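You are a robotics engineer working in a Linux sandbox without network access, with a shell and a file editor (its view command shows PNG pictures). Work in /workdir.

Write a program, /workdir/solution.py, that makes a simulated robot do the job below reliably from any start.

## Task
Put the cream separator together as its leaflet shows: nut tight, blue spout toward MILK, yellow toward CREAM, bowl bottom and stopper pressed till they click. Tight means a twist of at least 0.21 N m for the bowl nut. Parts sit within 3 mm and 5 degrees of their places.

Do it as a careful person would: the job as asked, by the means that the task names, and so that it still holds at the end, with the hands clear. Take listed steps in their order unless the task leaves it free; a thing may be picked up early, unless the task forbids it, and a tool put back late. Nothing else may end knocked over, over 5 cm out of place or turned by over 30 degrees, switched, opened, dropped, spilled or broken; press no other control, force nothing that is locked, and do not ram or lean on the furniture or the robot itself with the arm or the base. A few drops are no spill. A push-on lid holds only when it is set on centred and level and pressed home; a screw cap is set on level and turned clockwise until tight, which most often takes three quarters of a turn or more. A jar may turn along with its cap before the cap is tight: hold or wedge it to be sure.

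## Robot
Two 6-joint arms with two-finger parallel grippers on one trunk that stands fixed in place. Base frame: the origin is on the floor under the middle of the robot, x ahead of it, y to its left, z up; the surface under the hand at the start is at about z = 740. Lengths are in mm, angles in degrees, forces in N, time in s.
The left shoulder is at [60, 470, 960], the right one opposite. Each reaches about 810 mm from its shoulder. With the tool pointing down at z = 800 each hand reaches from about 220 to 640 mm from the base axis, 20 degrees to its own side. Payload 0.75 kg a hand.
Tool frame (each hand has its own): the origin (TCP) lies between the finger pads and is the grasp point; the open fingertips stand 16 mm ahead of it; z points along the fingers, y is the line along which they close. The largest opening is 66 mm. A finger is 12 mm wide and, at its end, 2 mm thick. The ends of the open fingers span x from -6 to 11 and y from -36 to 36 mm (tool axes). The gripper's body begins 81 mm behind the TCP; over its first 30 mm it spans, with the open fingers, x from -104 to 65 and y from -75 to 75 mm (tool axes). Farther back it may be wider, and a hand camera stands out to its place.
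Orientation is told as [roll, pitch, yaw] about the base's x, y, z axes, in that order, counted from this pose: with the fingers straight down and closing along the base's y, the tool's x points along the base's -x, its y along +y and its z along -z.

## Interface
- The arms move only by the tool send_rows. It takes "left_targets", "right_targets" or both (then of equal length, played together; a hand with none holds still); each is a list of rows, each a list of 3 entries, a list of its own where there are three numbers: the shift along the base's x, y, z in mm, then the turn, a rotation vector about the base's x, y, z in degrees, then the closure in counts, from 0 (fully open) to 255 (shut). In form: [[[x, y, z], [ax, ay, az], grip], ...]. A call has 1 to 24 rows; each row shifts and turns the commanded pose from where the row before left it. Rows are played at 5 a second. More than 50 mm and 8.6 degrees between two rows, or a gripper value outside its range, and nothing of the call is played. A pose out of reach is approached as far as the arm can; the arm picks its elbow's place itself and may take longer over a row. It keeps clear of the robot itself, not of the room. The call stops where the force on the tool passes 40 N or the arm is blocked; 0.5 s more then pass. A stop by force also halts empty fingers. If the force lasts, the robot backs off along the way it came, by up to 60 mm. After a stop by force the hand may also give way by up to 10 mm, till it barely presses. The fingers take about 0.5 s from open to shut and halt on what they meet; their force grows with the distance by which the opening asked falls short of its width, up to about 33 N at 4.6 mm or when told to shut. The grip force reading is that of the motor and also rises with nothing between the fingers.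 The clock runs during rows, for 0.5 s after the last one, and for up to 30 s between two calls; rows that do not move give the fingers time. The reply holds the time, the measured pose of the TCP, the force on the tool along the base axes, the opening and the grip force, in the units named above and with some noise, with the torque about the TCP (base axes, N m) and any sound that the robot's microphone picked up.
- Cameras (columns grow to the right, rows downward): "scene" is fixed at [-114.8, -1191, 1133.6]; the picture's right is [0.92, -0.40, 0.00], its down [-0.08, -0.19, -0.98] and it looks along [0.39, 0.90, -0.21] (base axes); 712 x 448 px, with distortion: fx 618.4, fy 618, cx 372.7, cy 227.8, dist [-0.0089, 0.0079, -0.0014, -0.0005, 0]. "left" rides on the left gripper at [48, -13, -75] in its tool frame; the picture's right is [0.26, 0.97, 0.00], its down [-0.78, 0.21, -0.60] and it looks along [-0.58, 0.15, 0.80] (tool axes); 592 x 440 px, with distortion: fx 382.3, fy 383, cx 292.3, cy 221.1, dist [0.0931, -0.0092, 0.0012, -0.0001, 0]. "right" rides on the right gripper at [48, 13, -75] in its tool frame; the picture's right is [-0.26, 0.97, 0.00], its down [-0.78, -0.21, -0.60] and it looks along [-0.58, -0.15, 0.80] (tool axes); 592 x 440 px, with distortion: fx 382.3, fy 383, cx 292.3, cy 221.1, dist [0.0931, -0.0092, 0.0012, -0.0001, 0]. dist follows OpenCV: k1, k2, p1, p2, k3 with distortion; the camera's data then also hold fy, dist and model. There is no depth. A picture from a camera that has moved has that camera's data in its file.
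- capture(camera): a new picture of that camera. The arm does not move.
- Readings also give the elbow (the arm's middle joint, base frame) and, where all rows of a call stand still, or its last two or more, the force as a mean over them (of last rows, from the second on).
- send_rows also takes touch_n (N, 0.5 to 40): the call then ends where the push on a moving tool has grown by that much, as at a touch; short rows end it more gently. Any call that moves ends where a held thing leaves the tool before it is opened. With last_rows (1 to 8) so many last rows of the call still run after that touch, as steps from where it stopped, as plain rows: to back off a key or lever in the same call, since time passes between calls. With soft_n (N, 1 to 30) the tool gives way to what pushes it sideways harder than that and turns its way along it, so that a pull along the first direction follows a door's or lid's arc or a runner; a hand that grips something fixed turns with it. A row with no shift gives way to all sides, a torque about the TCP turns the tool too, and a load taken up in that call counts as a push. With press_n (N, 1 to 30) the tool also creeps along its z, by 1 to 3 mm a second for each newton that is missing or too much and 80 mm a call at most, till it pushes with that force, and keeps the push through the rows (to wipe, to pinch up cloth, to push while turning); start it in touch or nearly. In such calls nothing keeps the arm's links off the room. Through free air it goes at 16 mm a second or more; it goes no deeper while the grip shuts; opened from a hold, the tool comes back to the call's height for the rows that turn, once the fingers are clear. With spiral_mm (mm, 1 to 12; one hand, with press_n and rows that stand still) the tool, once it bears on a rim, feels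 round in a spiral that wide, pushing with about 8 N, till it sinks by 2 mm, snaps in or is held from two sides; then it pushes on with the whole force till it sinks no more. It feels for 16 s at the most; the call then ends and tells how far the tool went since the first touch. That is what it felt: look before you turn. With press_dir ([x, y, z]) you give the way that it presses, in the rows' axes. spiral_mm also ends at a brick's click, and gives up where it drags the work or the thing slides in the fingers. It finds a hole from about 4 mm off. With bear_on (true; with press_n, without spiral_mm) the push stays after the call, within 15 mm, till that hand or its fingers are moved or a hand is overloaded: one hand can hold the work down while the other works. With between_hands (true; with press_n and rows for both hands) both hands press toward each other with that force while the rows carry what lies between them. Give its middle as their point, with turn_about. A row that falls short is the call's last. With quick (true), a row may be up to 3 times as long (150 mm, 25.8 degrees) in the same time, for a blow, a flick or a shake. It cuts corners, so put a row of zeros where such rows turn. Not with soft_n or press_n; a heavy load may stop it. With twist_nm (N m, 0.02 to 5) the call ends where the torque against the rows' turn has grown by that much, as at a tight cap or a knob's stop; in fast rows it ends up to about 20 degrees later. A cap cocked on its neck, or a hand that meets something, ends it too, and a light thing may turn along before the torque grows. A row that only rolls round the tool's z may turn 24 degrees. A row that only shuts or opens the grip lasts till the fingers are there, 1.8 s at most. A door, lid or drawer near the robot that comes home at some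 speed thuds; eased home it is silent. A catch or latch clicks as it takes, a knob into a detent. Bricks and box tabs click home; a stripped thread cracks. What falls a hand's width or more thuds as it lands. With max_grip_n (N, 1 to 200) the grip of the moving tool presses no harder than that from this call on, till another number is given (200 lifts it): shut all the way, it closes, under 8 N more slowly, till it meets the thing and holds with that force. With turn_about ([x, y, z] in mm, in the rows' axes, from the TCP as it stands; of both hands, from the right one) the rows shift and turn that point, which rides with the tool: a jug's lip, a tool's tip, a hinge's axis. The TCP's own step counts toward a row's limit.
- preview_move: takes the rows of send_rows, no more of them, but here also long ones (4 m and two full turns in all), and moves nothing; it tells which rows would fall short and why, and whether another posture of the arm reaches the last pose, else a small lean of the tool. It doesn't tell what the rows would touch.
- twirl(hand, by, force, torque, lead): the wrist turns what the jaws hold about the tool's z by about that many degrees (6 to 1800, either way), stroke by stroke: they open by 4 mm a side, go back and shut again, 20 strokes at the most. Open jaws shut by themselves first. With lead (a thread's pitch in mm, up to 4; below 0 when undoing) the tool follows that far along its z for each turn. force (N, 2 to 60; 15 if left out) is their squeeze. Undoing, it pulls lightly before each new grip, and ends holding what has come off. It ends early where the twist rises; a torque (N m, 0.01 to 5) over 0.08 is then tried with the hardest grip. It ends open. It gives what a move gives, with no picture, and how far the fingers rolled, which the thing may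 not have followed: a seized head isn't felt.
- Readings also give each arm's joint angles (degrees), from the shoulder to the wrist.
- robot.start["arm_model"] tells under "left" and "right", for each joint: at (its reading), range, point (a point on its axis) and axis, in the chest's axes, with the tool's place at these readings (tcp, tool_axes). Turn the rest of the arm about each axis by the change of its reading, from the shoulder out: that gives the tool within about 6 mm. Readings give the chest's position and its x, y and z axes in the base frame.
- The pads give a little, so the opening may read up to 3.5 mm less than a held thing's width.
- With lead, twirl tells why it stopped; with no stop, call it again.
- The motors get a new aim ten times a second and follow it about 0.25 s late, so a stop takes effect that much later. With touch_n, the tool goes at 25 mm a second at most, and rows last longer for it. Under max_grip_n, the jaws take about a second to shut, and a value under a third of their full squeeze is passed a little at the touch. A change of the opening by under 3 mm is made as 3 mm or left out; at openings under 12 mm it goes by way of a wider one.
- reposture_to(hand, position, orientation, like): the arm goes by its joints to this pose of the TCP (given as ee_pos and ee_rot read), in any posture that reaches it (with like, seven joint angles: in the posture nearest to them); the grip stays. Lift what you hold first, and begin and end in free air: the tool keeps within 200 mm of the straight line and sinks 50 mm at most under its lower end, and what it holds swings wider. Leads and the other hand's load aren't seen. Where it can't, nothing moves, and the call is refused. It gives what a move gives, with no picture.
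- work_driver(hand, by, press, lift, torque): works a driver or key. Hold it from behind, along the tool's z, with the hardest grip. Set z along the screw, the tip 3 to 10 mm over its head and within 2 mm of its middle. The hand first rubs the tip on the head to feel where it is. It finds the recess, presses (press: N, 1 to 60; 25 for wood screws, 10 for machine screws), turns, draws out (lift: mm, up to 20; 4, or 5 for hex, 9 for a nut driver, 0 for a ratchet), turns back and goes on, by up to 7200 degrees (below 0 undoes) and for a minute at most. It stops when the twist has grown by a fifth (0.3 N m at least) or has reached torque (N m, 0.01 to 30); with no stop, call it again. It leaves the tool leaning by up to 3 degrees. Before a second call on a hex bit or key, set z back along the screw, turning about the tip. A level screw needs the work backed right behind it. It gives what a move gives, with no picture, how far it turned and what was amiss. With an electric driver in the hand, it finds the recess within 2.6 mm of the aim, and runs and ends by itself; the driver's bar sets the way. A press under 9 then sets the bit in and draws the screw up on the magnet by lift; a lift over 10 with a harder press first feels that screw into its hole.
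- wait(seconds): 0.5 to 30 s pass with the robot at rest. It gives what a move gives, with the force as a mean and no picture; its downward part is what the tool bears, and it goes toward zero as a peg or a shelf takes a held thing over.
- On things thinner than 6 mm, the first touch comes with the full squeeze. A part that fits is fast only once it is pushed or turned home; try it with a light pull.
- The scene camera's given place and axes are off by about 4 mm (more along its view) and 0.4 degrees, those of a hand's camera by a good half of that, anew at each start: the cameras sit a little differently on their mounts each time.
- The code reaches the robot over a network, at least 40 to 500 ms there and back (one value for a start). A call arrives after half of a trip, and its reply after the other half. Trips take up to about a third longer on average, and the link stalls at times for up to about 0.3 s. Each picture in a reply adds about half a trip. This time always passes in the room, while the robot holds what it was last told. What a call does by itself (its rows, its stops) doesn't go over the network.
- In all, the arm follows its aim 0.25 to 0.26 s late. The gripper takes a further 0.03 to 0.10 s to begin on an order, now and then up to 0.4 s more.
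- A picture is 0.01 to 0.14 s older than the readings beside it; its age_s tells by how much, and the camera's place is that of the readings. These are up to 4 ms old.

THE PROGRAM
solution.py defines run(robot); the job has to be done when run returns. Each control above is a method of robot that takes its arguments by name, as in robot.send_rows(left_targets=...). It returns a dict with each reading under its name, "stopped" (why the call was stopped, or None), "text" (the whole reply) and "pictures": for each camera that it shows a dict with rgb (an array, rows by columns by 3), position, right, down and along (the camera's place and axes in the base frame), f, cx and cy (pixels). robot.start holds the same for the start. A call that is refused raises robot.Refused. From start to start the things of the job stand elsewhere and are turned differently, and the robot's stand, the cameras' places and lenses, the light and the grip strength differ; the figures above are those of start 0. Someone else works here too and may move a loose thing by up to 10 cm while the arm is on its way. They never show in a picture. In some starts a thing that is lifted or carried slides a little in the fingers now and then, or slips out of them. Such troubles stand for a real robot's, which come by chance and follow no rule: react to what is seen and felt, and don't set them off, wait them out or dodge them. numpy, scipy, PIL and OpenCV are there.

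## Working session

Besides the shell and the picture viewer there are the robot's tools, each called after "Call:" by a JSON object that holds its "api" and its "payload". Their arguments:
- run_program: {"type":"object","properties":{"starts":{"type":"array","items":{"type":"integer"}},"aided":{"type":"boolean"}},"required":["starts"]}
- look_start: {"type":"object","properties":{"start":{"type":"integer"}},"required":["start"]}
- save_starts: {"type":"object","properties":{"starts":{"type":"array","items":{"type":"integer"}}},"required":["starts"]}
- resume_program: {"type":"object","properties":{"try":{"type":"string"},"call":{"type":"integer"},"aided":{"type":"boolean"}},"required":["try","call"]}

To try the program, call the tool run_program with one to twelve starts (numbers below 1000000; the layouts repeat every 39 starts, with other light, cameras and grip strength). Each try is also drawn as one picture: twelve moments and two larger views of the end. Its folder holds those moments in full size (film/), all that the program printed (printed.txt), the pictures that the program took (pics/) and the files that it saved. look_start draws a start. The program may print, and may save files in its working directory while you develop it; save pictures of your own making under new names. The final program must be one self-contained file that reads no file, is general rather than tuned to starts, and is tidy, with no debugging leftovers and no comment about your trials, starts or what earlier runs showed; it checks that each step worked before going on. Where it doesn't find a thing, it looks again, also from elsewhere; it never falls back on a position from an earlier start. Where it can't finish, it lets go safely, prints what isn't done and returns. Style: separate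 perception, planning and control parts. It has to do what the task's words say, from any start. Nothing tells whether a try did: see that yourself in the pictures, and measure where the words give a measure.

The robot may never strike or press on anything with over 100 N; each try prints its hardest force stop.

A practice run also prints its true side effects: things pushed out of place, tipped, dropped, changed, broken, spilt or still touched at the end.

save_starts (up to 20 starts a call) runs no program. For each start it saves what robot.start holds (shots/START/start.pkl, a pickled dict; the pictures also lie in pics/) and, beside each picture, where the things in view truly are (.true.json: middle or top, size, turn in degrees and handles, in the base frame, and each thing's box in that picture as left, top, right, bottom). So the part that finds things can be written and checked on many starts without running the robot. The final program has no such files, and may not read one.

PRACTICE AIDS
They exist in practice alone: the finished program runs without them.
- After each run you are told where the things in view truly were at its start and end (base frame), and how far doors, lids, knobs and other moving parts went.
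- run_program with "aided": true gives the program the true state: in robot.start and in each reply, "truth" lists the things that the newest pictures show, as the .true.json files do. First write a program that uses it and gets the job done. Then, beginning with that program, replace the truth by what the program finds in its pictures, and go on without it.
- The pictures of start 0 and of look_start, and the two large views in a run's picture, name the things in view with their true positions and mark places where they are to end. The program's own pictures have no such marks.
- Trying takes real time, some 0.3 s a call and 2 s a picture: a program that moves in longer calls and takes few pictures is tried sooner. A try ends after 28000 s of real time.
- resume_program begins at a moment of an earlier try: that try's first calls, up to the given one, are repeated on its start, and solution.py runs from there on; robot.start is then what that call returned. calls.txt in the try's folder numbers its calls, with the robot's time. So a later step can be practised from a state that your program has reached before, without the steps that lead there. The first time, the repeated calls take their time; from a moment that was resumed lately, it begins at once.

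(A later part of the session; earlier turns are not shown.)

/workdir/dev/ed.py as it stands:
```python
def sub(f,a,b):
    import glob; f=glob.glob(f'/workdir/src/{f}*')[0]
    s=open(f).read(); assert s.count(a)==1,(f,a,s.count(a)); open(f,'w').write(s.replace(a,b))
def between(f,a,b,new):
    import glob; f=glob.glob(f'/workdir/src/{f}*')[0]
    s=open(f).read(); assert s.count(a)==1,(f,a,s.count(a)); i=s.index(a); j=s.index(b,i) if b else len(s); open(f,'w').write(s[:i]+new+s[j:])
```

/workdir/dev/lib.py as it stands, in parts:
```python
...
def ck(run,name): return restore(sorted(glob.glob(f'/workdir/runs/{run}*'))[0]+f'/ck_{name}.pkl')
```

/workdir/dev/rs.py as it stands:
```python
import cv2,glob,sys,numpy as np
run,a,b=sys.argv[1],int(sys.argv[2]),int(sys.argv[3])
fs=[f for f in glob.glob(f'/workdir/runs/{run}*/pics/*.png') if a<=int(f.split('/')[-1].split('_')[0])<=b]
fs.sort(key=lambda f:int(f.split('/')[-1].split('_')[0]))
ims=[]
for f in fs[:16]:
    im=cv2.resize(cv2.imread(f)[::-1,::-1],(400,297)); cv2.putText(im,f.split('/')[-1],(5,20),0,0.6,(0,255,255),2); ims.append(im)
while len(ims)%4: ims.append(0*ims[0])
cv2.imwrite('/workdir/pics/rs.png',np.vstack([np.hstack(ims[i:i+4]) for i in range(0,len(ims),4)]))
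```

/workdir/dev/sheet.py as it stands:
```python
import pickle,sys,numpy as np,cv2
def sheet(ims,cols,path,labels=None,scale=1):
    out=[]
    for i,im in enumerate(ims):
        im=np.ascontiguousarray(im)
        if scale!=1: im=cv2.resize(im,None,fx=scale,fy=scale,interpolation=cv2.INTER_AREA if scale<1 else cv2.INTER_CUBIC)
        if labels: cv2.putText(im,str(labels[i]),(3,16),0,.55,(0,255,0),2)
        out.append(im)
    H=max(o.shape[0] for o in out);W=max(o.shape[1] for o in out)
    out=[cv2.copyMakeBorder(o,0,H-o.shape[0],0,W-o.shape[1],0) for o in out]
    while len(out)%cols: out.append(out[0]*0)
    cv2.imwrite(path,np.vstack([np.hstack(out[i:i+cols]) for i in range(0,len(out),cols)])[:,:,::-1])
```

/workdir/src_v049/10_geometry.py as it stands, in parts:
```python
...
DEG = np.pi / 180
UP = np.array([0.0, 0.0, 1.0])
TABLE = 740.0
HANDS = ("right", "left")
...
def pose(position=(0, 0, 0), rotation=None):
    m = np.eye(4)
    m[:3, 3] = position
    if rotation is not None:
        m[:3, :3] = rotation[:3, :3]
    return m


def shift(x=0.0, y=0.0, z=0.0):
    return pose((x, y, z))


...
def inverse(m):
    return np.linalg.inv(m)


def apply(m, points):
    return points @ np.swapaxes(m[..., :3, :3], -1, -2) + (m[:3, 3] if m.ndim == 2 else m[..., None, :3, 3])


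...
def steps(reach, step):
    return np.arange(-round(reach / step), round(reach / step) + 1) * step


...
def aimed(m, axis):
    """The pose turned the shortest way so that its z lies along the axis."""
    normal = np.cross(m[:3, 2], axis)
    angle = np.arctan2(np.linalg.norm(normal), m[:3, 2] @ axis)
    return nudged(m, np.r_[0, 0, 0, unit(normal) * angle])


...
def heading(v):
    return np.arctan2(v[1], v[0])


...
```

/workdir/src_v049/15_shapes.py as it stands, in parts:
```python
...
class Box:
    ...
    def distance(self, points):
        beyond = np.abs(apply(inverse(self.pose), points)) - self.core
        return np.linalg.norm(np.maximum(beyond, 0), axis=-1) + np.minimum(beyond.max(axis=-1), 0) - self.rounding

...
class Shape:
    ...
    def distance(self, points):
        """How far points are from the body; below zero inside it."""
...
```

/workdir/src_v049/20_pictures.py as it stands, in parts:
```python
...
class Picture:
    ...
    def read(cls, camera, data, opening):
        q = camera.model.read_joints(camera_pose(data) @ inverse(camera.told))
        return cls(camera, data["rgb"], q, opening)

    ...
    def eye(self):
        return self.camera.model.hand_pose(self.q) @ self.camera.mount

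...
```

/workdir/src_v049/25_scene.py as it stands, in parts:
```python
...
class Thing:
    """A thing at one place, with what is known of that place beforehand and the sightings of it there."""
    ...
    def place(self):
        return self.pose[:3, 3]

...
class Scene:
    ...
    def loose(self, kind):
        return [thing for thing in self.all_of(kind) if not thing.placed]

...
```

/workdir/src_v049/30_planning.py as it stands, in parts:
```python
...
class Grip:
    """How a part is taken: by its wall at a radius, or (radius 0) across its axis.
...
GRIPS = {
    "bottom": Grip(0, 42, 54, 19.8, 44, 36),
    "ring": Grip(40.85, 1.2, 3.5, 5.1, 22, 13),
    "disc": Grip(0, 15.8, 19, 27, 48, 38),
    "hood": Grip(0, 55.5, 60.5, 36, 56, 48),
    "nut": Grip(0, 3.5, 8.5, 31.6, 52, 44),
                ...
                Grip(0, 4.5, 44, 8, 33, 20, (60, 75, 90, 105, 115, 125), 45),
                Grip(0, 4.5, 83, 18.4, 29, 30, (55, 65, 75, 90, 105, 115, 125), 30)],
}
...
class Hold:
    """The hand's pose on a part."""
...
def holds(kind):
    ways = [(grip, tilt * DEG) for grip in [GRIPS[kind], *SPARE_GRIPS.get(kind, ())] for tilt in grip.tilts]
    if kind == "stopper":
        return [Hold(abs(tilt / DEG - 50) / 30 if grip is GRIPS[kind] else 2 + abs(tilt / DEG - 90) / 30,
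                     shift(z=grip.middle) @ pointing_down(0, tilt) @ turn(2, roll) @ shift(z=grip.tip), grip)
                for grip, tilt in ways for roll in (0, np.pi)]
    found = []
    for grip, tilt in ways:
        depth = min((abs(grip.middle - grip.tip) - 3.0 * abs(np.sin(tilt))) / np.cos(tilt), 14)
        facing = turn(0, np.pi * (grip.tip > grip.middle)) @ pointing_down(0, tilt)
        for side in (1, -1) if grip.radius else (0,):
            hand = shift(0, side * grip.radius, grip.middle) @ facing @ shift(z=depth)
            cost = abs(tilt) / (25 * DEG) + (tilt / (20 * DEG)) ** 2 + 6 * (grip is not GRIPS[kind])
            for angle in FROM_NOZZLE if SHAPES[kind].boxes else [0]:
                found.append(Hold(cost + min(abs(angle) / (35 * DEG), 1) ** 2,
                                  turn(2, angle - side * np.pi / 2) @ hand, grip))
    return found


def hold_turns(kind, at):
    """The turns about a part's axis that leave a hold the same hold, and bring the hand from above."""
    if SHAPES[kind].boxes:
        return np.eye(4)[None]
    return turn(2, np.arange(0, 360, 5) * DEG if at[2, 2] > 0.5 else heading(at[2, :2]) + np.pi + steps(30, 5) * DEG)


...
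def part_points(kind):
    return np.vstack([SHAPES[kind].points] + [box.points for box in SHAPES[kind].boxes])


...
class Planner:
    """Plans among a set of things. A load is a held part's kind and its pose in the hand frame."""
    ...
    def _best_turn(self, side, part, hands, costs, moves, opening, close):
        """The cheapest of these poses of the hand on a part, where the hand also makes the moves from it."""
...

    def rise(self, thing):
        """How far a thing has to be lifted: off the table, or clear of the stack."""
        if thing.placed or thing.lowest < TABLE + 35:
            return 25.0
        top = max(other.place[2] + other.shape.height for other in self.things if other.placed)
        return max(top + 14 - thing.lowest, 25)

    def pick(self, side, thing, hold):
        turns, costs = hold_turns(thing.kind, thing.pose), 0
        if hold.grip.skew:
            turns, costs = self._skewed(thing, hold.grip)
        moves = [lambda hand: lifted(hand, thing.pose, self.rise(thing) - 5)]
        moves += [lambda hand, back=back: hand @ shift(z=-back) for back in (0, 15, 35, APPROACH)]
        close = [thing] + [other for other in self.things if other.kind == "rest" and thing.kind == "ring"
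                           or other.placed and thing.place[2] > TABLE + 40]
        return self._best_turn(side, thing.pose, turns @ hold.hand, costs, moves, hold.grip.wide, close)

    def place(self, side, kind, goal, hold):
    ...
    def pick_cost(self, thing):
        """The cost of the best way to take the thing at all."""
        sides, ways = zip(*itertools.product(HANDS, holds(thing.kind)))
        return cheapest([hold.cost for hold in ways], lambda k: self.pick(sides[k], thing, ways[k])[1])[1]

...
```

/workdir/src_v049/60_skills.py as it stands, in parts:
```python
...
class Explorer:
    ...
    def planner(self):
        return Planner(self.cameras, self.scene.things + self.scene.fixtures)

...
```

View /workdir/pics/rs.png

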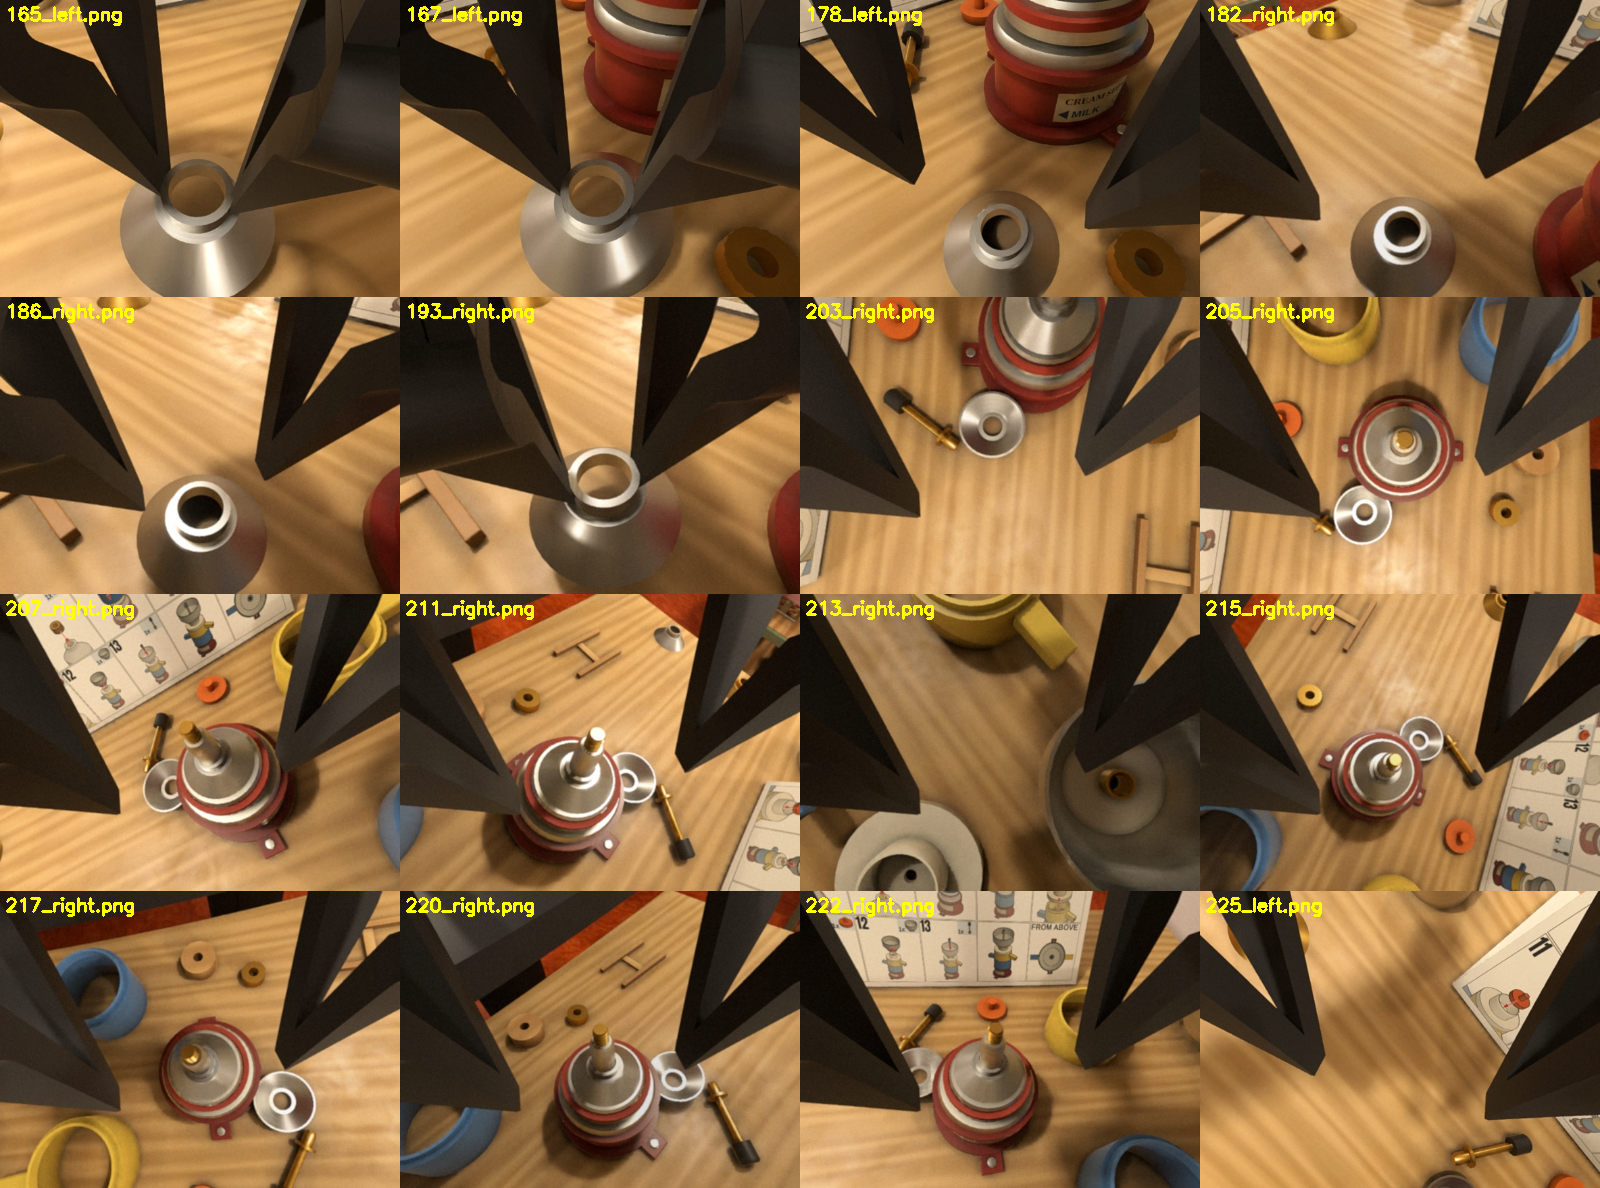

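```bash
cd /workdir; export OMP_NUM_THREADS=1
for r in 025 026 033 036 037 043 044 049; do cat runs/${r}_*/printed.txt; done | grep "left the tool\|left the fingers" | cut -d: -f1 | sed 's/.* disc/disc/' | sort | uniq -c; ls -d runs/{025,026,033,036,037,043,044,049}_* | wc -l
grep -n "TROUBLE\|room\|plan\|move" runs/049_start247/notes.txt | grep -v held | cut -c1-200 | tail -40; cat src/15_shapes.py
```

```text
     15 blue spout
      3 bowl hood
      1 bowl nut
     16 disc
      2 float chamber
      2 milk can
      4 rubber ring
      4 stopper
      7 yellow spout
92
6:[32] plan direct=0.51 relay=False side=left tilt=5.00
31:[74] plan direct=0.09 relay=False side=left tilt=0.00
50:[110] plan direct=0.67 relay=False side=left tilt=10.00
71:[141] plan direct=0.67 relay=False side=left tilt=10.00
91:[175] plan direct=5.38 relay=6.36 side=left tilt=30.00
111:[206] plan direct=0.67 relay=False side=left tilt=10.00
129:[235] plan direct=1.16 relay=False side=left tilt=15.00
148:[266] plan direct=0.93 relay=False side=left tilt=10.00
236:[510] plan direct=1.79 relay=False side=right tilt=5.00
257:[543] plan direct=0.54 relay=False side=right tilt=0.00
281:[583] plan direct=inf relay=20.15 side=None tilt=None
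282:[583] move kind=yellow start=[ 521.37 -190.46  793.47] to=[ 455.68 -177.1   794.9 ] side=right cost=10.71
292:[608] plan direct=9.90 relay=14.04 side=right tilt=45.00
297:[621] TROUBLE why=the fingers closed to 7.3 mm
301:[637] room kind=stopper now=inf then=inf
303:[639] plan direct=0.43 relay=False side=right tilt=5.00
324:[668] room kind=stopper now=inf then=inf
325:[668] plan direct=1.28 relay=False side=right tilt=10.00
341:[699] room kind=stopper now=inf then=inf
342:[699] plan direct=3.01 relay=False side=left tilt=20.00
360:[727] room kind=stopper now=inf then=inf
361:[727] plan direct=1.27 relay=False side=right tilt=15.00
377:[762] plan direct=inf relay=None side=None tilt=None
378:[762] TROUBLE why=no arm can bring the part to its place
379:[763] plan direct=inf relay=None side=None tilt=None
380:[763] TROUBLE why=no arm can bring the part to its place
381:[764] plan direct=inf relay=None side=None tilt=None
382:[764] TROUBLE why=no arm can bring the part to its place


# ======================================================================================
# The parts' shapes
# ======================================================================================

class Box:
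    """A box with rounded edges, between two corners in a frame. It stands out from something along its x."""

    def __init__(self, frame, low, high, rounding=0.0):
        self.pose = frame @ pose(np.add(low, high) / 2)
        self.core, self.rounding = np.subtract(high, low) / 2 - rounding, rounding
        self.points = apply(self.pose, twist_grid(steps(1, 0.5), (-1, 1), (-1, 1))[:, :3] * (self.core + rounding))

    def distance(self, points):
        beyond = np.abs(apply(inverse(self.pose), points)) - self.core
        return np.linalg.norm(np.maximum(beyond, 0), axis=-1) + np.minimum(beyond.max(axis=-1), 0) - self.rounding

    def silhouette(self, eye):
        """The lines that bound the box as the eye sees it, without those at its root."""
        eye = apply(inverse(self.pose), eye)
        for axis, side in itertools.product(np.eye(3), (1, -1)):
            normal = side * np.cross(axis, eye)
            normal = side * unit(np.cross(axis, eye - np.sign(normal) * self.core))
            middle = np.sign(normal) * self.core + self.rounding * normal
            if normal[0] >= 0:
                yield apply(self.pose, np.array([middle - axis * self.core, middle + axis * self.core]))


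class Shape:
    """A body of revolution about z, with boxes that stand out from it, or just a set of straight edges.

    The outline runs (radius, height) up the inside and down the outside. Soft corners show no edge in a picture.
    """

    CELL, MARGIN = 0.25, 40.0

    def __init__(self, outline=(), soft=(), boxes=(), edges=()):
        self.outline = np.array(list(outline) + list(outline[:1]), float).reshape(-1, 2)
        self.rims = [corner for corner in outline if corner[0] > 0 and corner not in soft]
        self.boxes, self.edges = list(boxes), np.array(edges, float)
        corners = list(outline) + [(np.hypot(x, y), z) for box in boxes for x, y, z in box.points]
        self.radius, self.height = np.max(corners + [(0, 0)], axis=0)
        self.girth = self.outline[:, 0].max(initial=0)

    def hides(self, points, eye):
        """Whether the round body lies between each point and the eye."""
        ray, far = unit(eye - points), np.linalg.norm(eye - points, axis=1, keepdims=True)
        start, run = self.outline[:-1], np.diff(self.outline, axis=0)
        flat = run[:, 1] == 0
        aa, ab, bb = ((u[:, :2] * v[:, :2]).sum(1, keepdims=True)
                      for u, v in ((ray, ray), (ray, points), (points, points)))
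        slope = run[:, 0] / np.where(flat, 1, run[:, 1])
        radius, growth = start[:, 0] + slope * (points[:, 2:] - start[:, 1]), slope * ray[:, 2:]
        a, b, c = aa - growth ** 2, ab - radius * growth, bb - radius ** 2
        with np.errstate(all="ignore"):
            t = (start[:, 1] - points[:, 2:]) / ray[:, 2:]
            share = (np.sqrt(aa * t * t + 2 * ab * t + bb) - start[:, 0]) / run[:, 0]
            hit = flat & (t > 0.6) & (t < far) & (share > 0) & (share < 1)
            root = np.sqrt(b * b - a * c)
            for t in ((root - b) / a, (-root - b) / a):
                share = (points[:, 2:] + t * ray[:, 2:] - start[:, 1]) / run[:, 1]
                hit |= ~flat & (t > 0.6) & (t < far) & (share > 0) & (share < 1) & (root > 0.5 * np.abs(a))
        return hit.any(axis=1)

    def contour(self, eye, step, rims=True, boxes=True):
        """Points and directions, about a step apart, of the edges that show from the eye."""
        points, directions = [np.zeros((0, 3))], [np.zeros((0, 3))]
        lines = list(self.edges) + [line for box in self.boxes if boxes for line in box.silhouette(eye)]
        if rims:
            for r, z in self.rims:
                angles = np.linspace(0, 2 * np.pi, max(12, int(2 * np.pi * r / step)), endpoint=False)
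                points.append(np.c_[r * np.cos(angles), r * np.sin(angles), np.full(len(angles), z)])
                directions.append(np.c_[-np.sin(angles), np.cos(angles), 0 * angles])
            for (r0, z0), (r1, z1) in zip(self.outline, self.outline[1:]):
                if z0 - z1 > 2:
                    grazing = (r0 + (r1 - r0) * (eye[2] - z0) / (z1 - z0)) / max(np.hypot(*eye[:2]), 1e-6)
                    if abs(grazing) < 1:
                        lines += [apply(turn(2, heading(eye) + side * np.arccos(grazing)),
                                        np.array([[r0, 0, z0], [r1, 0, z1]])) for side in (-1, 1)]
        for a, b in lines:
            count = int(np.linalg.norm(b - a) / step) + 1
            points.append(a + (np.arange(count)[:, None] + 0.5) / count * (b - a))
            directions.append(np.tile(unit(b - a), (count, 1)))
        points, directions = np.vstack(points), np.vstack(directions)
        seen = ~self.hides(points, eye)
        return points[seen], directions[seen]

    def distance(self, points):
        """How far points are from the body; below zero inside it."""
        nearest = np.full(points.shape[:-1], np.inf)
        if len(self.outline):
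            place = np.stack([np.hypot(points[..., 0], points[..., 1]), points[..., 2] + self.MARGIN])
            cells = np.clip(np.rint(place / self.CELL).astype(int).T, 0, np.array(self._field.shape) - 1).T
            nearest = self._field[cells[0], cells[1]] + np.abs(place - cells * self.CELL).max(axis=0)
        return np.min([nearest] + [box.distance(points) for box in self.boxes], axis=0)

    @cached_property
    def points(self):
        """Points along the round body's rims."""
        return np.vstack([circle_points(r, z, int(8 + r / 3)) for r, z in self.outline[:-1]])

    @cached_property
    def skin(self):
        """Points over the round body's faces."""
        return np.vstack([circle_points(r, z, int(8 + r / 3)) for r, z in (self.outline[:-1] + self.outline[1:]) / 2])

    @cached_property
    def _field(self):
        solid = np.zeros((int((self.radius + self.MARGIN) / self.CELL),
                          int((self.height + 2 * self.MARGIN) / self.CELL)), np.uint8)
        cv2.fillPoly(solid, [np.rint((self.outline[:, ::-1] + [self.MARGIN, 0]) / self.CELL).astype(np.int32)], 1)
        return self.CELL * (ndimage.distance_transform_edt(1 - solid) - ndimage.distance_transform_edt(solid))


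def spout_shape(height):
    return Shape([(51.5, height - 11), (45.8, height - 11), (45.8, height), (49.1, height), (50.1, height - 7),
                  (54.9, height - 7), (54.9, 0), (51.5, 0)],
                 boxes=[Box(shift(102, 0, height - 29.8) @ turn(1, 8 * DEG), (-49, -11, -9), (0, 11, 9), 2.7)])


SHAPES = {
    "base": Shape([(0, 83), (3, 83), (5.7, 78.8), (5.7, 68.9), (11.9, 68.9), (11.9, 66), (48, 66), (50.1, 61.7),
                   (50.1, 57.9), (55.9, 57.9), (55.9, 51.9), (49.9, 51.9), (49.9, 8), (59.9, 8), (59.9, 0), (0, 0)],
                  soft=[(50.1, 61.7)], boxes=[Box(turn(2, a), (59, -12, 0), (78, 12, 6), 0.8) for a in (0, np.pi)]),
    "bottom": Shape([(0, 92), (4.9, 92), (5.8, 89), (5.8, 76.2), (8, 76.2), (9.9, 72), (9.9, 35), (13.5, 35),
                     (13.5, 19), (35.8, 19), (37.7, 16), (37.7, 8), (43, 8), (43, 0), (0, 0)]),
    "ring": Shape([(38.3, 0), (38.3, 4.8), (43.4, 4.8), (43.4, 0)]),
    "disc": Shape([(10.4, 14), (10.4, 22), (13.5, 22), (13.5, 14), (17, 14), (32.9, 0), (30.8, 0)]),
    "hood": Shape([(10.6, 57), (10.6, 65), (18, 65), (18, 54.3), (41.9, 33.9), (41.9, 0), (38.6, 0), (38.6, 31)]),
    "nut": Shape([(6.1, 0), (6.1, 14), (15.8, 14), (15.8, 0)]),
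    "blue": spout_shape(65),
    "yellow": spout_shape(53),
    "chamber": Shape([(4.7, 0), (4.7, 12.9), (25.4, 12.9), (25.4, 39), (27.1, 39), (28.5, 12.9), (55, 12.9), (55, 0)]),
    "float": Shape([(0, 24), (5.9, 24), (5.9, 9.7), (22, 9.7), (22, 0), (0, 0)]),
    "can": Shape([(6.4, 0), (6.4, 26.5), (8.9, 29.8), (11, 29.8), (11, 15.8), (39.9, 15.8), (62.4, 41), (62.4, 78),
                  (64.9, 78), (64.9, 42.9), (42.6, 15.4), (34.1, 11), (34.1, 0)],
                 soft=[(62.4, 41), (64.9, 42.9), (42.6, 15.4)]),
    "stopper": Shape([(0, 88), (7.8, 88), (9.2, 86.5), (9.2, 68), (4, 68), (4, 19), (10.7, 19), (10.7, 15.7),
                      (6, 15.7), (6, 3), (4.5, 0), (0, 0)], soft=[(9.2, 86.5), (6, 3)]),
    "holder": Shape([(6.6, 0), (6.6, 22), (24, 22), (24, 0)]),
    "leaflet": Shape(boxes=[Box(turn(1, 26.6 * DEG), (-7, -215, 0), (150, 215, 300))]),
    "rest": Shape([(0, 8), (60, 8), (60, 0), (0, 0)]),
}


def finger_shape(opening):
    """The fingers' edges that stand out against the background, in the hand frame."""
    edges = np.array([[(5.4, 2.9, -1.5), (11.8, 15.9, -32.7)], [(2.9, 0, 0), (-4.1, -0.1, -0.3)],
                      [(-5.7, 0.2, -3), (-24.5, 5.4, -55)]]) + [0, opening / 2, 0]
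    return Shape(edges=[edge * [1, side, 1] for side in (-1, 1) for edge in edges])


def finger_corners(opening):
    """For each finger, the corners of its tip and of its root, in the hand frame."""
    tip = [(-4.6, 0, 0), (4.6, 0, 0), (4.6, 2, 0), (-4.6, 2, 0)]
    root = [(-26.7, 6, -61), (18.6, 5, -66), (18.6, 29.8, -66), (-26.7, 25, -61)]
    return np.array([(np.array([tip, root]) + [0, opening / 2, 0]) * [1, side, 1] for side in (-1, 1)])
```

```bash
cd /workdir; export OMP_NUM_THREADS=1; ls runs/049_start247/pics | tail -22 | tr '\n' ' '; cat dev/lib.py; cat dev/full.py; cat dev/e13.py; cat dev/e17.py; cat dev/build.sh
```

```text
752_left.json 752_left.png 758_left.json 758_left.png 760_left.json 760_left.png 762_left.json 762_left.png 774_left.json 774_left.png 777_right.json 777_right.png 780_right.json 780_right.png 790_right.json 790_right.png 792_right.json 792_right.png 794_right.json 794_right.png 810_right.json 810_right.png import sys,glob,pickle,json,time
sys.path.insert(0,'/workdir/dev')
from sheet import sheet
from prof import NAMES, objects
for f in sorted(glob.glob('/workdir/src/*.py')):
    exec(compile(open(f).read(),f,'exec'))
np.set_printoptions(precision=2,suppress=True,linewidth=220)
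def truth(s):
    T={}
    for f in glob.glob(f'/workdir/shots/{s%39}/pics/*.true.json'):
        for t in json.load(open(f))['things']: T[(t['name'],tuple(t['centre']))]=t
    return list(T.values())
def read_pose(st,h):
    return pose(st[h+'_ee_pos'],Rotation.from_euler('xyz',st[h+'_ee_rot'],degrees=True).as_matrix())@pointing_down()
def load(path):
    L=pickle.load(open(path,'rb')); st=L['start']; cams={}
    for h in HANDS:
        cams[h]=Camera(ArmModel(st['arm_model'][h],np.array(st['chest position'])),st['pictures'][h],read_pose(st,h))
    P=[Picture.read(cams[e['cam']],e['pic'],e['state'][e['cam']+'_opening']) for e in L['log'] if 'pic' in e]
    return L,cams,P
def draw(p,items,s=1,mask=False):
    im=p.rgb.astype(np.uint8)
    if mask: im=im.copy(); im[p.usable==0,2]=120
    im=cv2.resize(im,None,fx=s,fy=s,interpolation=cv2.INTER_CUBIC)
    for it in items:
        shape,at=it[:2]; col=it[2] if len(it)>2 else (0,255,255)
        X,_,_=p.contour(shape,at,4,())
        for u,v in (p.pixels(apply(at,X))+.5)*s-.5: cv2.circle(im,(int(round(u)),int(round(v))),1 if s>2 else 0,col,-1)
    return im[::-1,::-1]
exec(compile(open('/workdir/dev/harness.py').read(),'harness','exec'))
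def note(what,draw=None,**k): os.environ.get("NOTE") and print(what,k)
def calls(run):
    f=open(sorted(glob.glob(f'/workdir/runs/{run}*'))[0]+'/calls.pkl','rb'); out=[]
    while True:
        try: out.append(pickle.load(f))
        except EOFError: return out
def pics(run,w,a=0,b=10**9):
    return {n:Picture.read(w.cameras[x['camera']],k['pic'],k['state'][x['camera']+'_opening']) for n,c,x,k in calls(run) if c=='capture' and a<=n<=b}
def ck(run,name): return restore(sorted(glob.glob(f'/workdir/runs/{run}*'))[0]+f'/ck_{name}.pkl')



def run(robot): go_on(robot,'019',8)


def after_slip(robot,run,k,side,n,last):
    import glob
    w=restore(sorted(glob.glob(f'/workdir/runs/{run}*'))[0]+f'/ck_step{k}.pkl',robot); step=STEPS[k]; DEV.calls=n
    for a in w.arms.values(): a.lose_count()
    w.side=side; w.grip=GRIPS[step.kind]; w.topmost=None; w.arm.grip=255
    w.scene.remove(w.scene.loose(step.kind)[0]); w._set_load((step.kind,np.eye(4)))
    try:
        w.recover(step)
        for step in STEPS[k:last+1]: w.do(step)
    except Trouble as t: print(t)
    w.stand_back()
CASES=(('039_start217',8,569,8),('039_start219',8,732,8),('039_start218',0,89,0),('039_start221',11,694,11))
def run(robot):
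    for name,k,n,last in CASES:
        f=open(f'/workdir/runs/{name}/calls.pkl','rb')
        for _ in range(n): r=pickle.load(f)
        if np.allclose(r[3]['right_ee_pos'],robot.start['right_ee_pos'],atol=3) and np.allclose(r[3]['left_ee_pos'],robot.start['left_ee_pos'],atol=3):
            return after_slip(robot,name,k,'right' if 'right_targets' in r[2] else 'left',n,last)
    print('no case')
#!/bin/bash
# build.sh [dev run file]
cd /workdir
if [ -z "$1" ]; then cat src/*.py | grep -v '^ *note(' > solution.py; else cat src/*.py dev/harness.py $1 > solution.py; fi
python -m py_compile solution.py
```

```bash
cd /workdir; export OMP_NUM_THREADS=1; cat dev/harness.py; sed -n 272,302p runs/049_start247/notes.txt | cut -c1-200;  python dev/rs.py 049_start247 600 700
```

```text
import pickle, time, os, traceback
np.set_printoptions(precision=2,suppress=True,linewidth=220)
class DEV: n=0; calls=0; link=None; log=[]; t0=time.time(); quiet=False
def dev_draw(p,items,s=1):
    im=cv2.resize(p.rgb.astype(np.uint8),None,fx=s,fy=s,interpolation=cv2.INTER_CUBIC)
    for shape,at in items:
        X,_,_=p.contour(shape,at,4,())
        for u,v in (p.pixels(apply(at,X))+.5)*s-.5: cv2.circle(im,(int(round(u)),int(round(v))),0,(0,255,255),-1)
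    return im[::-1,::-1]
def note(what,draw=None,**k):
    out=[]
    for a,v in k.items():
        if isinstance(v,np.ndarray) and v.shape==(6,) and not a.startswith('q'): v=v/[1,1,1,DEG,DEG,DEG]
        if isinstance(v,np.ndarray) and a.startswith('q'): v=v/DEG
        out.append(f'{a}={v:.2f}' if isinstance(v,(float,np.floating)) else f'{a}={v}')
    if draw:
        cv2.imwrite(f'n{DEV.calls:04d}_{what.replace(" ","_")}.jpg',dev_draw(*draw)[:,:,::-1])
    line=f'[{DEV.calls}] {what} '+' '.join(out)
    open('notes.txt','a').write(line+'\n')
_call=Link.call
def _logged(self,control,**a):
    r=_call(self,control,**a); DEV.calls+=1
    keep={k:v for k,v in r.items() if k not in('pictures','truth')}
    if control=='capture': keep['pic']=r['pictures'][a['camera']]; keep['state']={k:v for k,v in self.readings.items() if k not in('pictures','truth')}
    pickle.dump((DEV.calls,control,a,keep),open('calls.pkl','ab'))
    odd={k:v for k,v in r.items() if not k.startswith(('left_','right_','chest','right joints','left joints','stops so far','stopped in')) and k not in('text','time_s','pictures','truth') and v}
    if odd: note('reply',**{k.replace(' ','_'):v for k,v in odd.items()})
    return r
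Link.call=_logged
class _P(pickle.Pickler):
    def persistent_id(s,o):
        if isinstance(o,type) and globals().get(o.__name__) is o: return ('g',o.__name__)
        if isinstance(o,Shape):
            for k,v in SHAPES.items():
                if v is o: return ('s',k)
        if isinstance(o,Link): return ('l',)
        if isinstance(o,Picture): return ('p',o.camera.model.shoulder[1]>0,o.rgb.astype(np.uint8),o.q,o.opening)
class _U(pickle.Unpickler):
    def persistent_load(s,i):
        if i[0]=='p':
            p=Picture(None,*i[2:]); s.pics.append((p,'left' if i[1] else 'right')); return p
        return globals()[i[1]] if i[0]=='g' else SHAPES[i[1]] if i[0]=='s' else s.link
def save(w,name):
    _P(open(f'ck_{name}.pkl','wb')).dump((w,DEV.calls)); note('checkpoint '+name,call=DEV.calls,t=time.time()-DEV.t0)
def restore(path,robot=None):
    u=_U(open(path,'rb')); u.link=robot and Link(robot); u.pics=[]
    w,DEV.calls=u.load()
    for p,h in u.pics: p.camera=w.cameras[h]
    return w

_do=Assembler.do
def _do2(self,step):
    save(self,f'step{STEPS.index(step)}'); note('==== '+step.name); _do(self,step)
Assembler.do=_do2
def go_on(robot,run,k):
    import glob
    w=restore(sorted(glob.glob(f'/workdir/runs/{run}*'))[0]+f'/ck_step{k}.pkl',robot)
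    try:
        for step in STEPS[k:]: w.do(step)
    except Trouble as t: print(t)
    w.stand_back()
[569] astray s=[]
[571] astray s=[]
[573] astray s=[]
[577] astray s=[]
[577] search missing=['yellow'] spot=[ 555. -195.  745.]
[579] searched missing=['yellow']
[579] astray s=[(0.76, array([ 521., -191.,  794.]), array([ 0., -0., -1.]))]
[581] astray s=[(0.64, array([ 521., -190.,  793.]), array([ 0., -0., -1.])), (0.76, array([ 521., -191.,  794.]), array([ 0., -0., -1.]))]
[583] nozzle votes=0.31
[583] plan direct=inf relay=20.15 side=None tilt=None
[583] move kind=yellow start=[ 521.37 -190.46  793.47] to=[ 455.68 -177.1   794.9 ] side=right cost=10.71
[585] before grip there=True fresh=True s=0.56 share=0.67 off=[ 0.01  0.02 -0.03 -0.02  0.01 -0.5 ] votes=0.74
[588] before grip there=True fresh=True s=0.56 share=0.54 off=[-0.   -0.01 -0.05  0.01  0.03 -0.  ] votes=1.23
[593] at grip miss=[ 1.07  0.94  1.22  0.38 -0.27  0.02]
[594] closed miss=[ 0.56  0.42  1.1   0.09 -0.08  0.12] opening=2.30 width=3.40 f=[-2.4 -2.5  2.7]
[596] held scores=[0.58 0.58] moved=[ 3.48  0.21 -0.47  0.31 -0.16 -0.  ]
[596] held nozzle off=[ 3.48  0.21 -0.47  0.32 -0.15  3.  ]
[599] held scores=[0.63 0.63] moved=[-0.01 -0.22 -0.35 -0.04 -0.02 -0.  ]
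[599] held nozzle off=[-0.01 -0.22 -0.35 -0.14  0.15 -0.  ]
[602] in miss=[-0.23  0.19 -0.9  -0.04 -0.1   0.01] f=[0.7 0.7 0.4]
[608] plan direct=9.90 relay=14.04 side=right tilt=45.00
[612] before grip there=True fresh=True s=0.75 share=0.80 off=[ 0.12 -0.03 -0.1  -0.06 -0.04  0.  ] votes=0.69
[615] before grip there=True fresh=True s=0.77 share=0.55 off=[ 0.09  0.05 -0.09 -0.02 -0.01  0.  ] votes=0.69
[620] at grip miss=[-0.05  0.59 -0.36 -0.23  0.05  0.24]
[621] closed miss=[ 0.13  1.19  0.27 -0.17 -0.    0.28] opening=7.30 width=3.80 f=[0.3 0.6 0.8]
[621] TROUBLE why=the fingers closed to 7.3 mm
[624] held scores=[0.11 0.53] moved=[ -6.51 -10.44   8.05   4.45   2.64  10.75]
[627] held scores=[0.6 0.6] moved=[ 0.31  0.39  0.7   0.87 -0.45 -0.01]
[630] in miss=[ 1.11 -0.07  0.17 -0.21  0.1   0.04] f=[-2.3 -0.9  0.6]
[637] room kind=stopper now=inf then=inf
[639] nozzle votes=0.63
```

View /workdir/pics/rs.png

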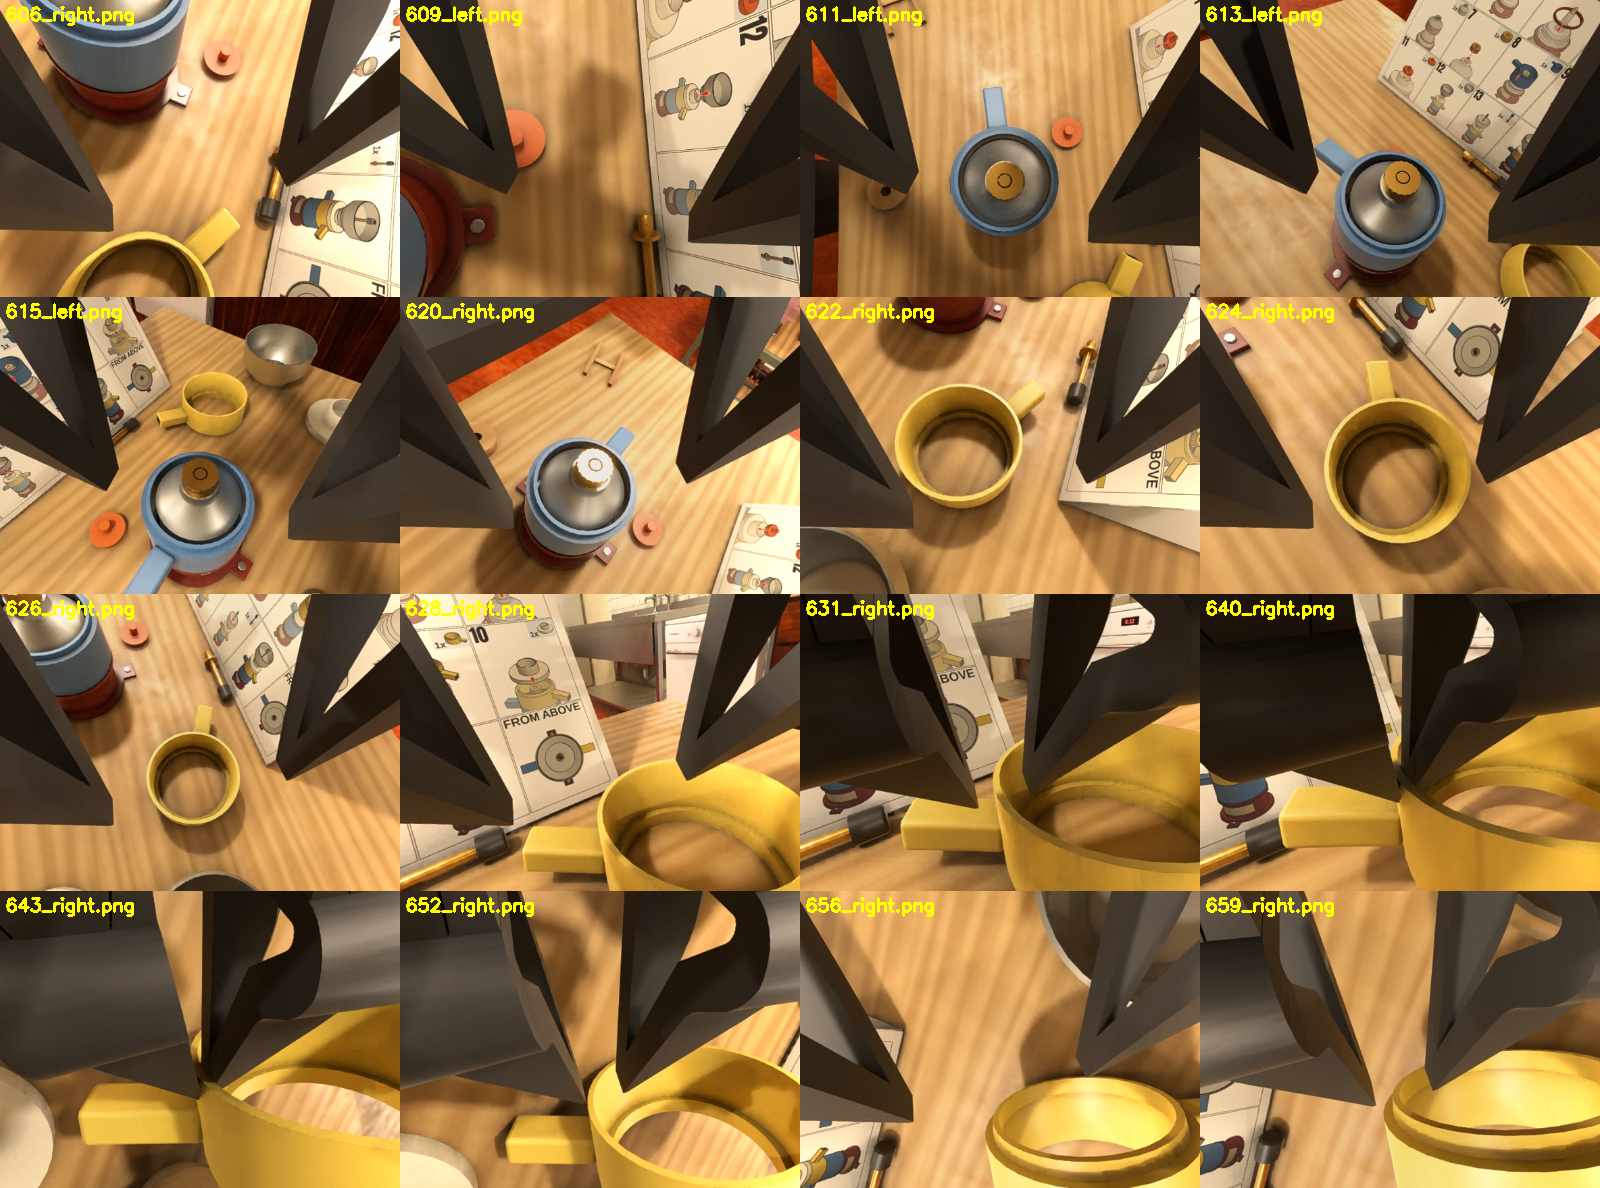

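```bash
cd /workdir/dev; export OMP_NUM_THREADS=1; cat > t80.py <<'E'
from lib import *
w=ck('049_start247','step13')
st=w.scene.loose('stopper')[0]; lf=w.scene.fixtures[0]
print(st.pose, apply(st.pose,np.array([0,0,88.])), lf.pose)
print('dist to leaflet', lf.shape.distance(apply(inverse(lf.pose),part_points('stopper'))).min())
for name,things in (('all',w.planner.things),('no leaflet',[t for t in w.planner.things if t is not lf]),('no stack',[t for t in w.planner.things if not t.placed]),('alone',[st])):
    p=Planner(w.cameras,things); out=[]
    for side in HANDS:
        for h in holds('stopper'):
            hand,c=p.pick(side,st,h)
            if np.isfinite(c): out.append((round(c+h.cost,1),side,h.grip.middle,round(np.arccos(-h.hand[2,2])/DEG),round(np.arccos(-(st.pose@hand)[2,2])/DEG)))
    print(name,sorted(out)[:10],len(out))
E
python t80.py; grep -n -i "leaflet" -r ../shots/13/pics/*.true.json | head -3 | cut -c1-600
```

```text
[[ -0.     1.     0.02 612.61]
 [  0.01   0.02  -1.     0.87]
 [ -1.    -0.    -0.01 750.91]
 [  0.     0.     0.     1.  ]] [614.05 -87.11 749.95] [[  1.    -0.02   0.   626.95]
 [  0.02   1.     0.     8.11]
 [  0.     0.     1.   739.99]
 [  0.     0.     0.     1.  ]]
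dist to leaflet 897.1542378465829
all [] 0
no leaflet [(np.float64(5.0), 'right', 83, 55, 37), (np.float64(5.1), 'right', 83, 55, 37), (np.float64(5.2), 'right', 83, 65, 27), (np.float64(5.3), 'right', 83, 65, 27), (np.float64(6.4), 'right', 44, 60, 32), (np.float64(8.7), 'right', 44, 60, 34)] 6
no stack [] 0
alone [(np.float64(5.0), 'right', 83, 55, 37), (np.float64(5.1), 'right', 83, 55, 37), (np.float64(5.2), 'right', 83, 65, 27), (np.float64(5.3), 'right', 83, 65, 27), (np.float64(6.4), 'right', 44, 60, 32), (np.float64(8.7), 'right', 44, 60, 34)] 6
```

```bash
cd /workdir/dev; export OMP_NUM_THREADS=1; nproc; cat > t81.py <<'E'
# stopper pick coverage
from lib import *
import multiprocessing as mp
def lying(x,y,h): return pose([x,y,TABLE+10.3],aimed(np.eye(4),np.array([np.cos(h),np.sin(h),0])))@shift(z=-44)
def gap(at,things): 
    P=apply(at,part_points('stopper'))
    return min(t.shape.distance(apply(inverse(t.pose),P)).min() for t in things)
def cases(w,seed):
    rng=np.random.default_rng(seed); things=[t for t in w.planner.things if t.kind!='stopper']; b=w.base.place; out=[]
    lf=w.scene.fixtures[0]
    for y in np.linspace(-190,190,6):
        h=heading(lf.pose[:3,1])+np.pi*rng.integers(2)+rng.normal()*0.05
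        p=apply(lf.pose,np.array([-40,y,0]))
        while gap(lying(p[0],p[1],h),[lf])>0.5: p[0]+=0.5
        out.append(('leaflet',lying(p[0],p[1],h)))
    for a in np.arange(15,360,45)*DEG:
        h=a+np.pi/2+np.pi*rng.integers(2)+rng.normal()*0.3; r=130
        while gap(lying(b[0]+r*np.cos(a),b[1]+r*np.sin(a),h),things)>0.5 and r>50: r-=1
        out.append(('base',lying(b[0]+r*np.cos(a),b[1]+r*np.sin(a),h)))
    while len(out)<30:
        at=lying(b[0]+rng.uniform(-200,260),b[1]+rng.uniform(-300,300),rng.uniform(0,7))
        if gap(at,things)>0: out.append(('free',at))
    return things,out
def job(a):
    run,seed=a; w=ck(run,'step13'); things,cs=cases(w,seed); res=[]
    for name,at in cs:
        st=Thing('stopper',at,None); p=Planner(w.cameras,things+[st])
        res.append((name,(apply(at,44*UP)-w.base.place)[:2].round(),round(heading(at[:3,2])/DEG),round(p.pick_cost(st),1)))
    return run,w.base.place.round(),res
if __name__=='__main__':
    runs=[os.path.basename(os.path.dirname(f)) for f in sorted(glob.glob('/workdir/runs/049_*/ck_step13.pkl'))][:8]
    tot={}
    with mp.Pool(4) as P:
        for run,b,res in P.imap(job,[(r,k) for k,r in enumerate(runs)]):
            print(run,b,[(n[0],*p.astype(int).tolist(),h) for n,p,h,c in res if not np.isfinite(c)])
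            for n,p,h,c in res: tot.setdefault(n,[]).append(np.isfinite(c))
    print({k:(int(np.sum(v)),len(v)) for k,v in tot.items()})
E
time python t81.py
```

```text
1
049_start246 [ 416. -157.  740.] [('l', 192, -118, -89), ('l', 193, -42, 88), ('l', 193, 34, 91), ('l', 194, 110, -88), ('l', 194, 186, -93), ('b', 32, 56, -29), ('b', -64, 37, 39), ('b', -34, -58, -35), ('b', 19, -70, 33), ('b', 63, -36, 58)]
049_start247 [417.   6. 740.] [('l', 197, -189, 93), ('l', 197, -113, -88), ('l', 195, -37, -86), ('l', 194, 39, -88), ('l', 192, 115, 93), ('l', 192, 191, -88), ('b', 80, 21, 105), ('b', 34, 59, 159), ('b', -17, 63, 12), ('b', -61, 35, -128), ('b', -34, -58, -35), ('b', 17, -63, -169), ('b', 61, -36, 60)]
049_start248 [465. -94. 740.] [('l', 190, -110, 91), ('l', 184, -34, 98), ('l', 182, 42, 96), ('l', 180, 118, -85), ('b', 71, 19, 122), ('b', 33, 57, -35), ('b', -18, 68, 1), ('b', -68, 39, -112), ('b', -35, -60, 140), ('b', 74, -43, 74), ('f', 182, -1, -82), ('f', 145, 45, -112), ('f', 117, 33, 17)]
049_start249 [424. -97. 740.] [('l', 192, -116, 91), ('l', 192, -40, -91), ('l', 192, 36, -91), ('l', 192, 112, -91), ('b', 78, 21, 109), ('b', 33, 57, 144), ('b', -32, -55, 146), ('b', 17, -63, -168), ('f', 87, 64, 29)]
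049_start250 [ 469. -250.  740.] [('l', 189, -105, -84), ('l', 187, -29, -94), ('l', 188, 47, 91), ('l', 187, 123, -89), ('l', 183, 199, -94), ('b', 78, 21, 109), ('b', 38, 67, -3), ('b', -18, 66, 24), ('b', -37, -63, -11), ('b', 18, -67, 180), ('b', 61, -35, 49), ('f', 40, 85, 17), ('f', 162, 73, 95)]
049_start251 [ 465. -199.  740.] [('l', 184, -68, -92), ('l', 186, 8, -88), ('l', 188, 84, 89), ('l', 189, 160, -94), ('l', 191, 236, 91), ('b', 77, 21, 110), ('b', 36, 61, -51), ('b', -20, 74, -137), ('b', -66, 38, -117), ('b', -37, -63, 130), ('b', 17, -64, -173), ('b', 66, -38, -132)]
049_start252 [ 420. -102.  740.] [('l', 151, -187, 92), ('l', 153, -111, -100), ('l', 159, -35, -97), ('l', 165, 41, 87), ('l', 166, 117, 91), ('l', 173, 192, -91), ('b', 77, 21, 110), ('b', 34, 59, 159), ('b', -19, 70, -3), ('b', -62, 36, -135)]
049_start253 [ 421. -204.  740.] [('l', 192, -204, -91), ('l', 193, -128, -92), ('l', 194, -52, 87), ('l', 193, 24, -87), ('l', 196, 100, 88), ('b', 75, 20, 113), ('b', 34, 58, 156), ('b', -18, 69, -1), ('b', -64, 37, -121), ('b', -34, -59, 142), ('b', 19, -71, 173), ('b', 70, -41, -152), ('f', 78, 83, -89)]
{'leaflet': (8, 48), 'base': (18, 64), 'free': (121, 128)}
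real	2m21.172s
user	4m30.732s
sys	0m0.229s
```

```bash
cd /workdir; export OMP_NUM_THREADS=1
python - <<'E'
exec(open('dev/ed.py').read())
sub('30','''                Grip(0, 4.5, 83, 18.4, 29, 30, (55, 65, 75, 90, 105, 115, 125), 30)],''','''                Grip(0, 4.5, 83, 18.4, 29, 30, (55, 65, 75, 90, 105, 115, 125), 30),
                Grip(0, 3.5, 30, 8, 16, 16, (45, 60, 75, 90, 105), 15),
                Grip(0, 3.5, 57, 8, 16, 16, (75, 90, 105, 120, 135), 15)],''')
sub('30','''        return [Hold(abs(tilt / DEG - 50) / 30 if grip is GRIPS[kind] else 2 + abs(tilt / DEG - 90) / 30,
''','''        return [Hold(abs(tilt / DEG - 50) / 30 if grip is GRIPS[kind]
                     else 1.5 + 8 / (grip.wide - grip.width) + abs(tilt / DEG - 90) / 30,
''')
sub('30','np.pi + steps(30, 5) * DEG)','np.pi + steps(45, 5) * DEG)')
sub('30','''        return self._best_turn(side, thing.pose, turns @ hold.hand, costs, moves, hold.grip.wide, close)
''','''        plan = self._best_turn(side, thing.pose, turns @ hold.hand, costs, moves, hold.grip.wide, close)
        if plan[0] is None and (beside := self.neighbours(thing)):
            plan = self._best_turn(side, thing.pose, turns @ hold.hand, costs + 3, moves, hold.grip.wide, close + beside)
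        return plan
''')
sub('30','''    def rise(self, thing):''','''    def neighbours(self, thing):
        """The things that this one lies against, or nearly."""
        points = apply(thing.pose, part_points(thing.kind))
        return [other for other in self.things if other is not thing
                and other.shape.distance(apply(inverse(other.pose), points)).min() < 12]

    def rise(self, thing):''')
E
cd dev; time python t81.py
```

```text
049_start246 [ 416. -157.  740.] [('l', 194, 110, -88), ('b', 32, 56, -29)]
049_start247 [417.   6. 740.] [('b', 80, 21, 105)]
049_start248 [465. -94. 740.] [('l', 182, 42, 96), ('l', 180, 118, -85), ('b', 71, 19, 122), ('b', 33, 57, -35), ('f', 145, 45, -112), ('f', 117, 33, 17)]
049_start249 [424. -97. 740.] [('b', 78, 21, 109)]
049_start250 [ 469. -250.  740.] [('l', 187, 123, -89), ('l', 183, 199, -94), ('b', 78, 21, 109), ('b', 38, 67, -3), ('f', 40, 85, 17)]
049_start251 [ 465. -199.  740.] [('l', 188, 84, 89), ('l', 189, 160, -94), ('l', 191, 236, 91), ('b', 77, 21, 110), ('b', 36, 61, -51)]
049_start252 [ 420. -102.  740.] [('l', 165, 41, 87), ('b', 77, 21, 110), ('b', 34, 59, 159)]
049_start253 [ 421. -204.  740.] [('l', 196, 100, 88), ('b', 34, 58, 156), ('f', 78, 83, -89)]
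{'leaflet': (38, 48), 'base': (52, 64), 'free': (124, 128)}
real	6m13.247s
user	11m58.527s
sys	0m0.200s
```

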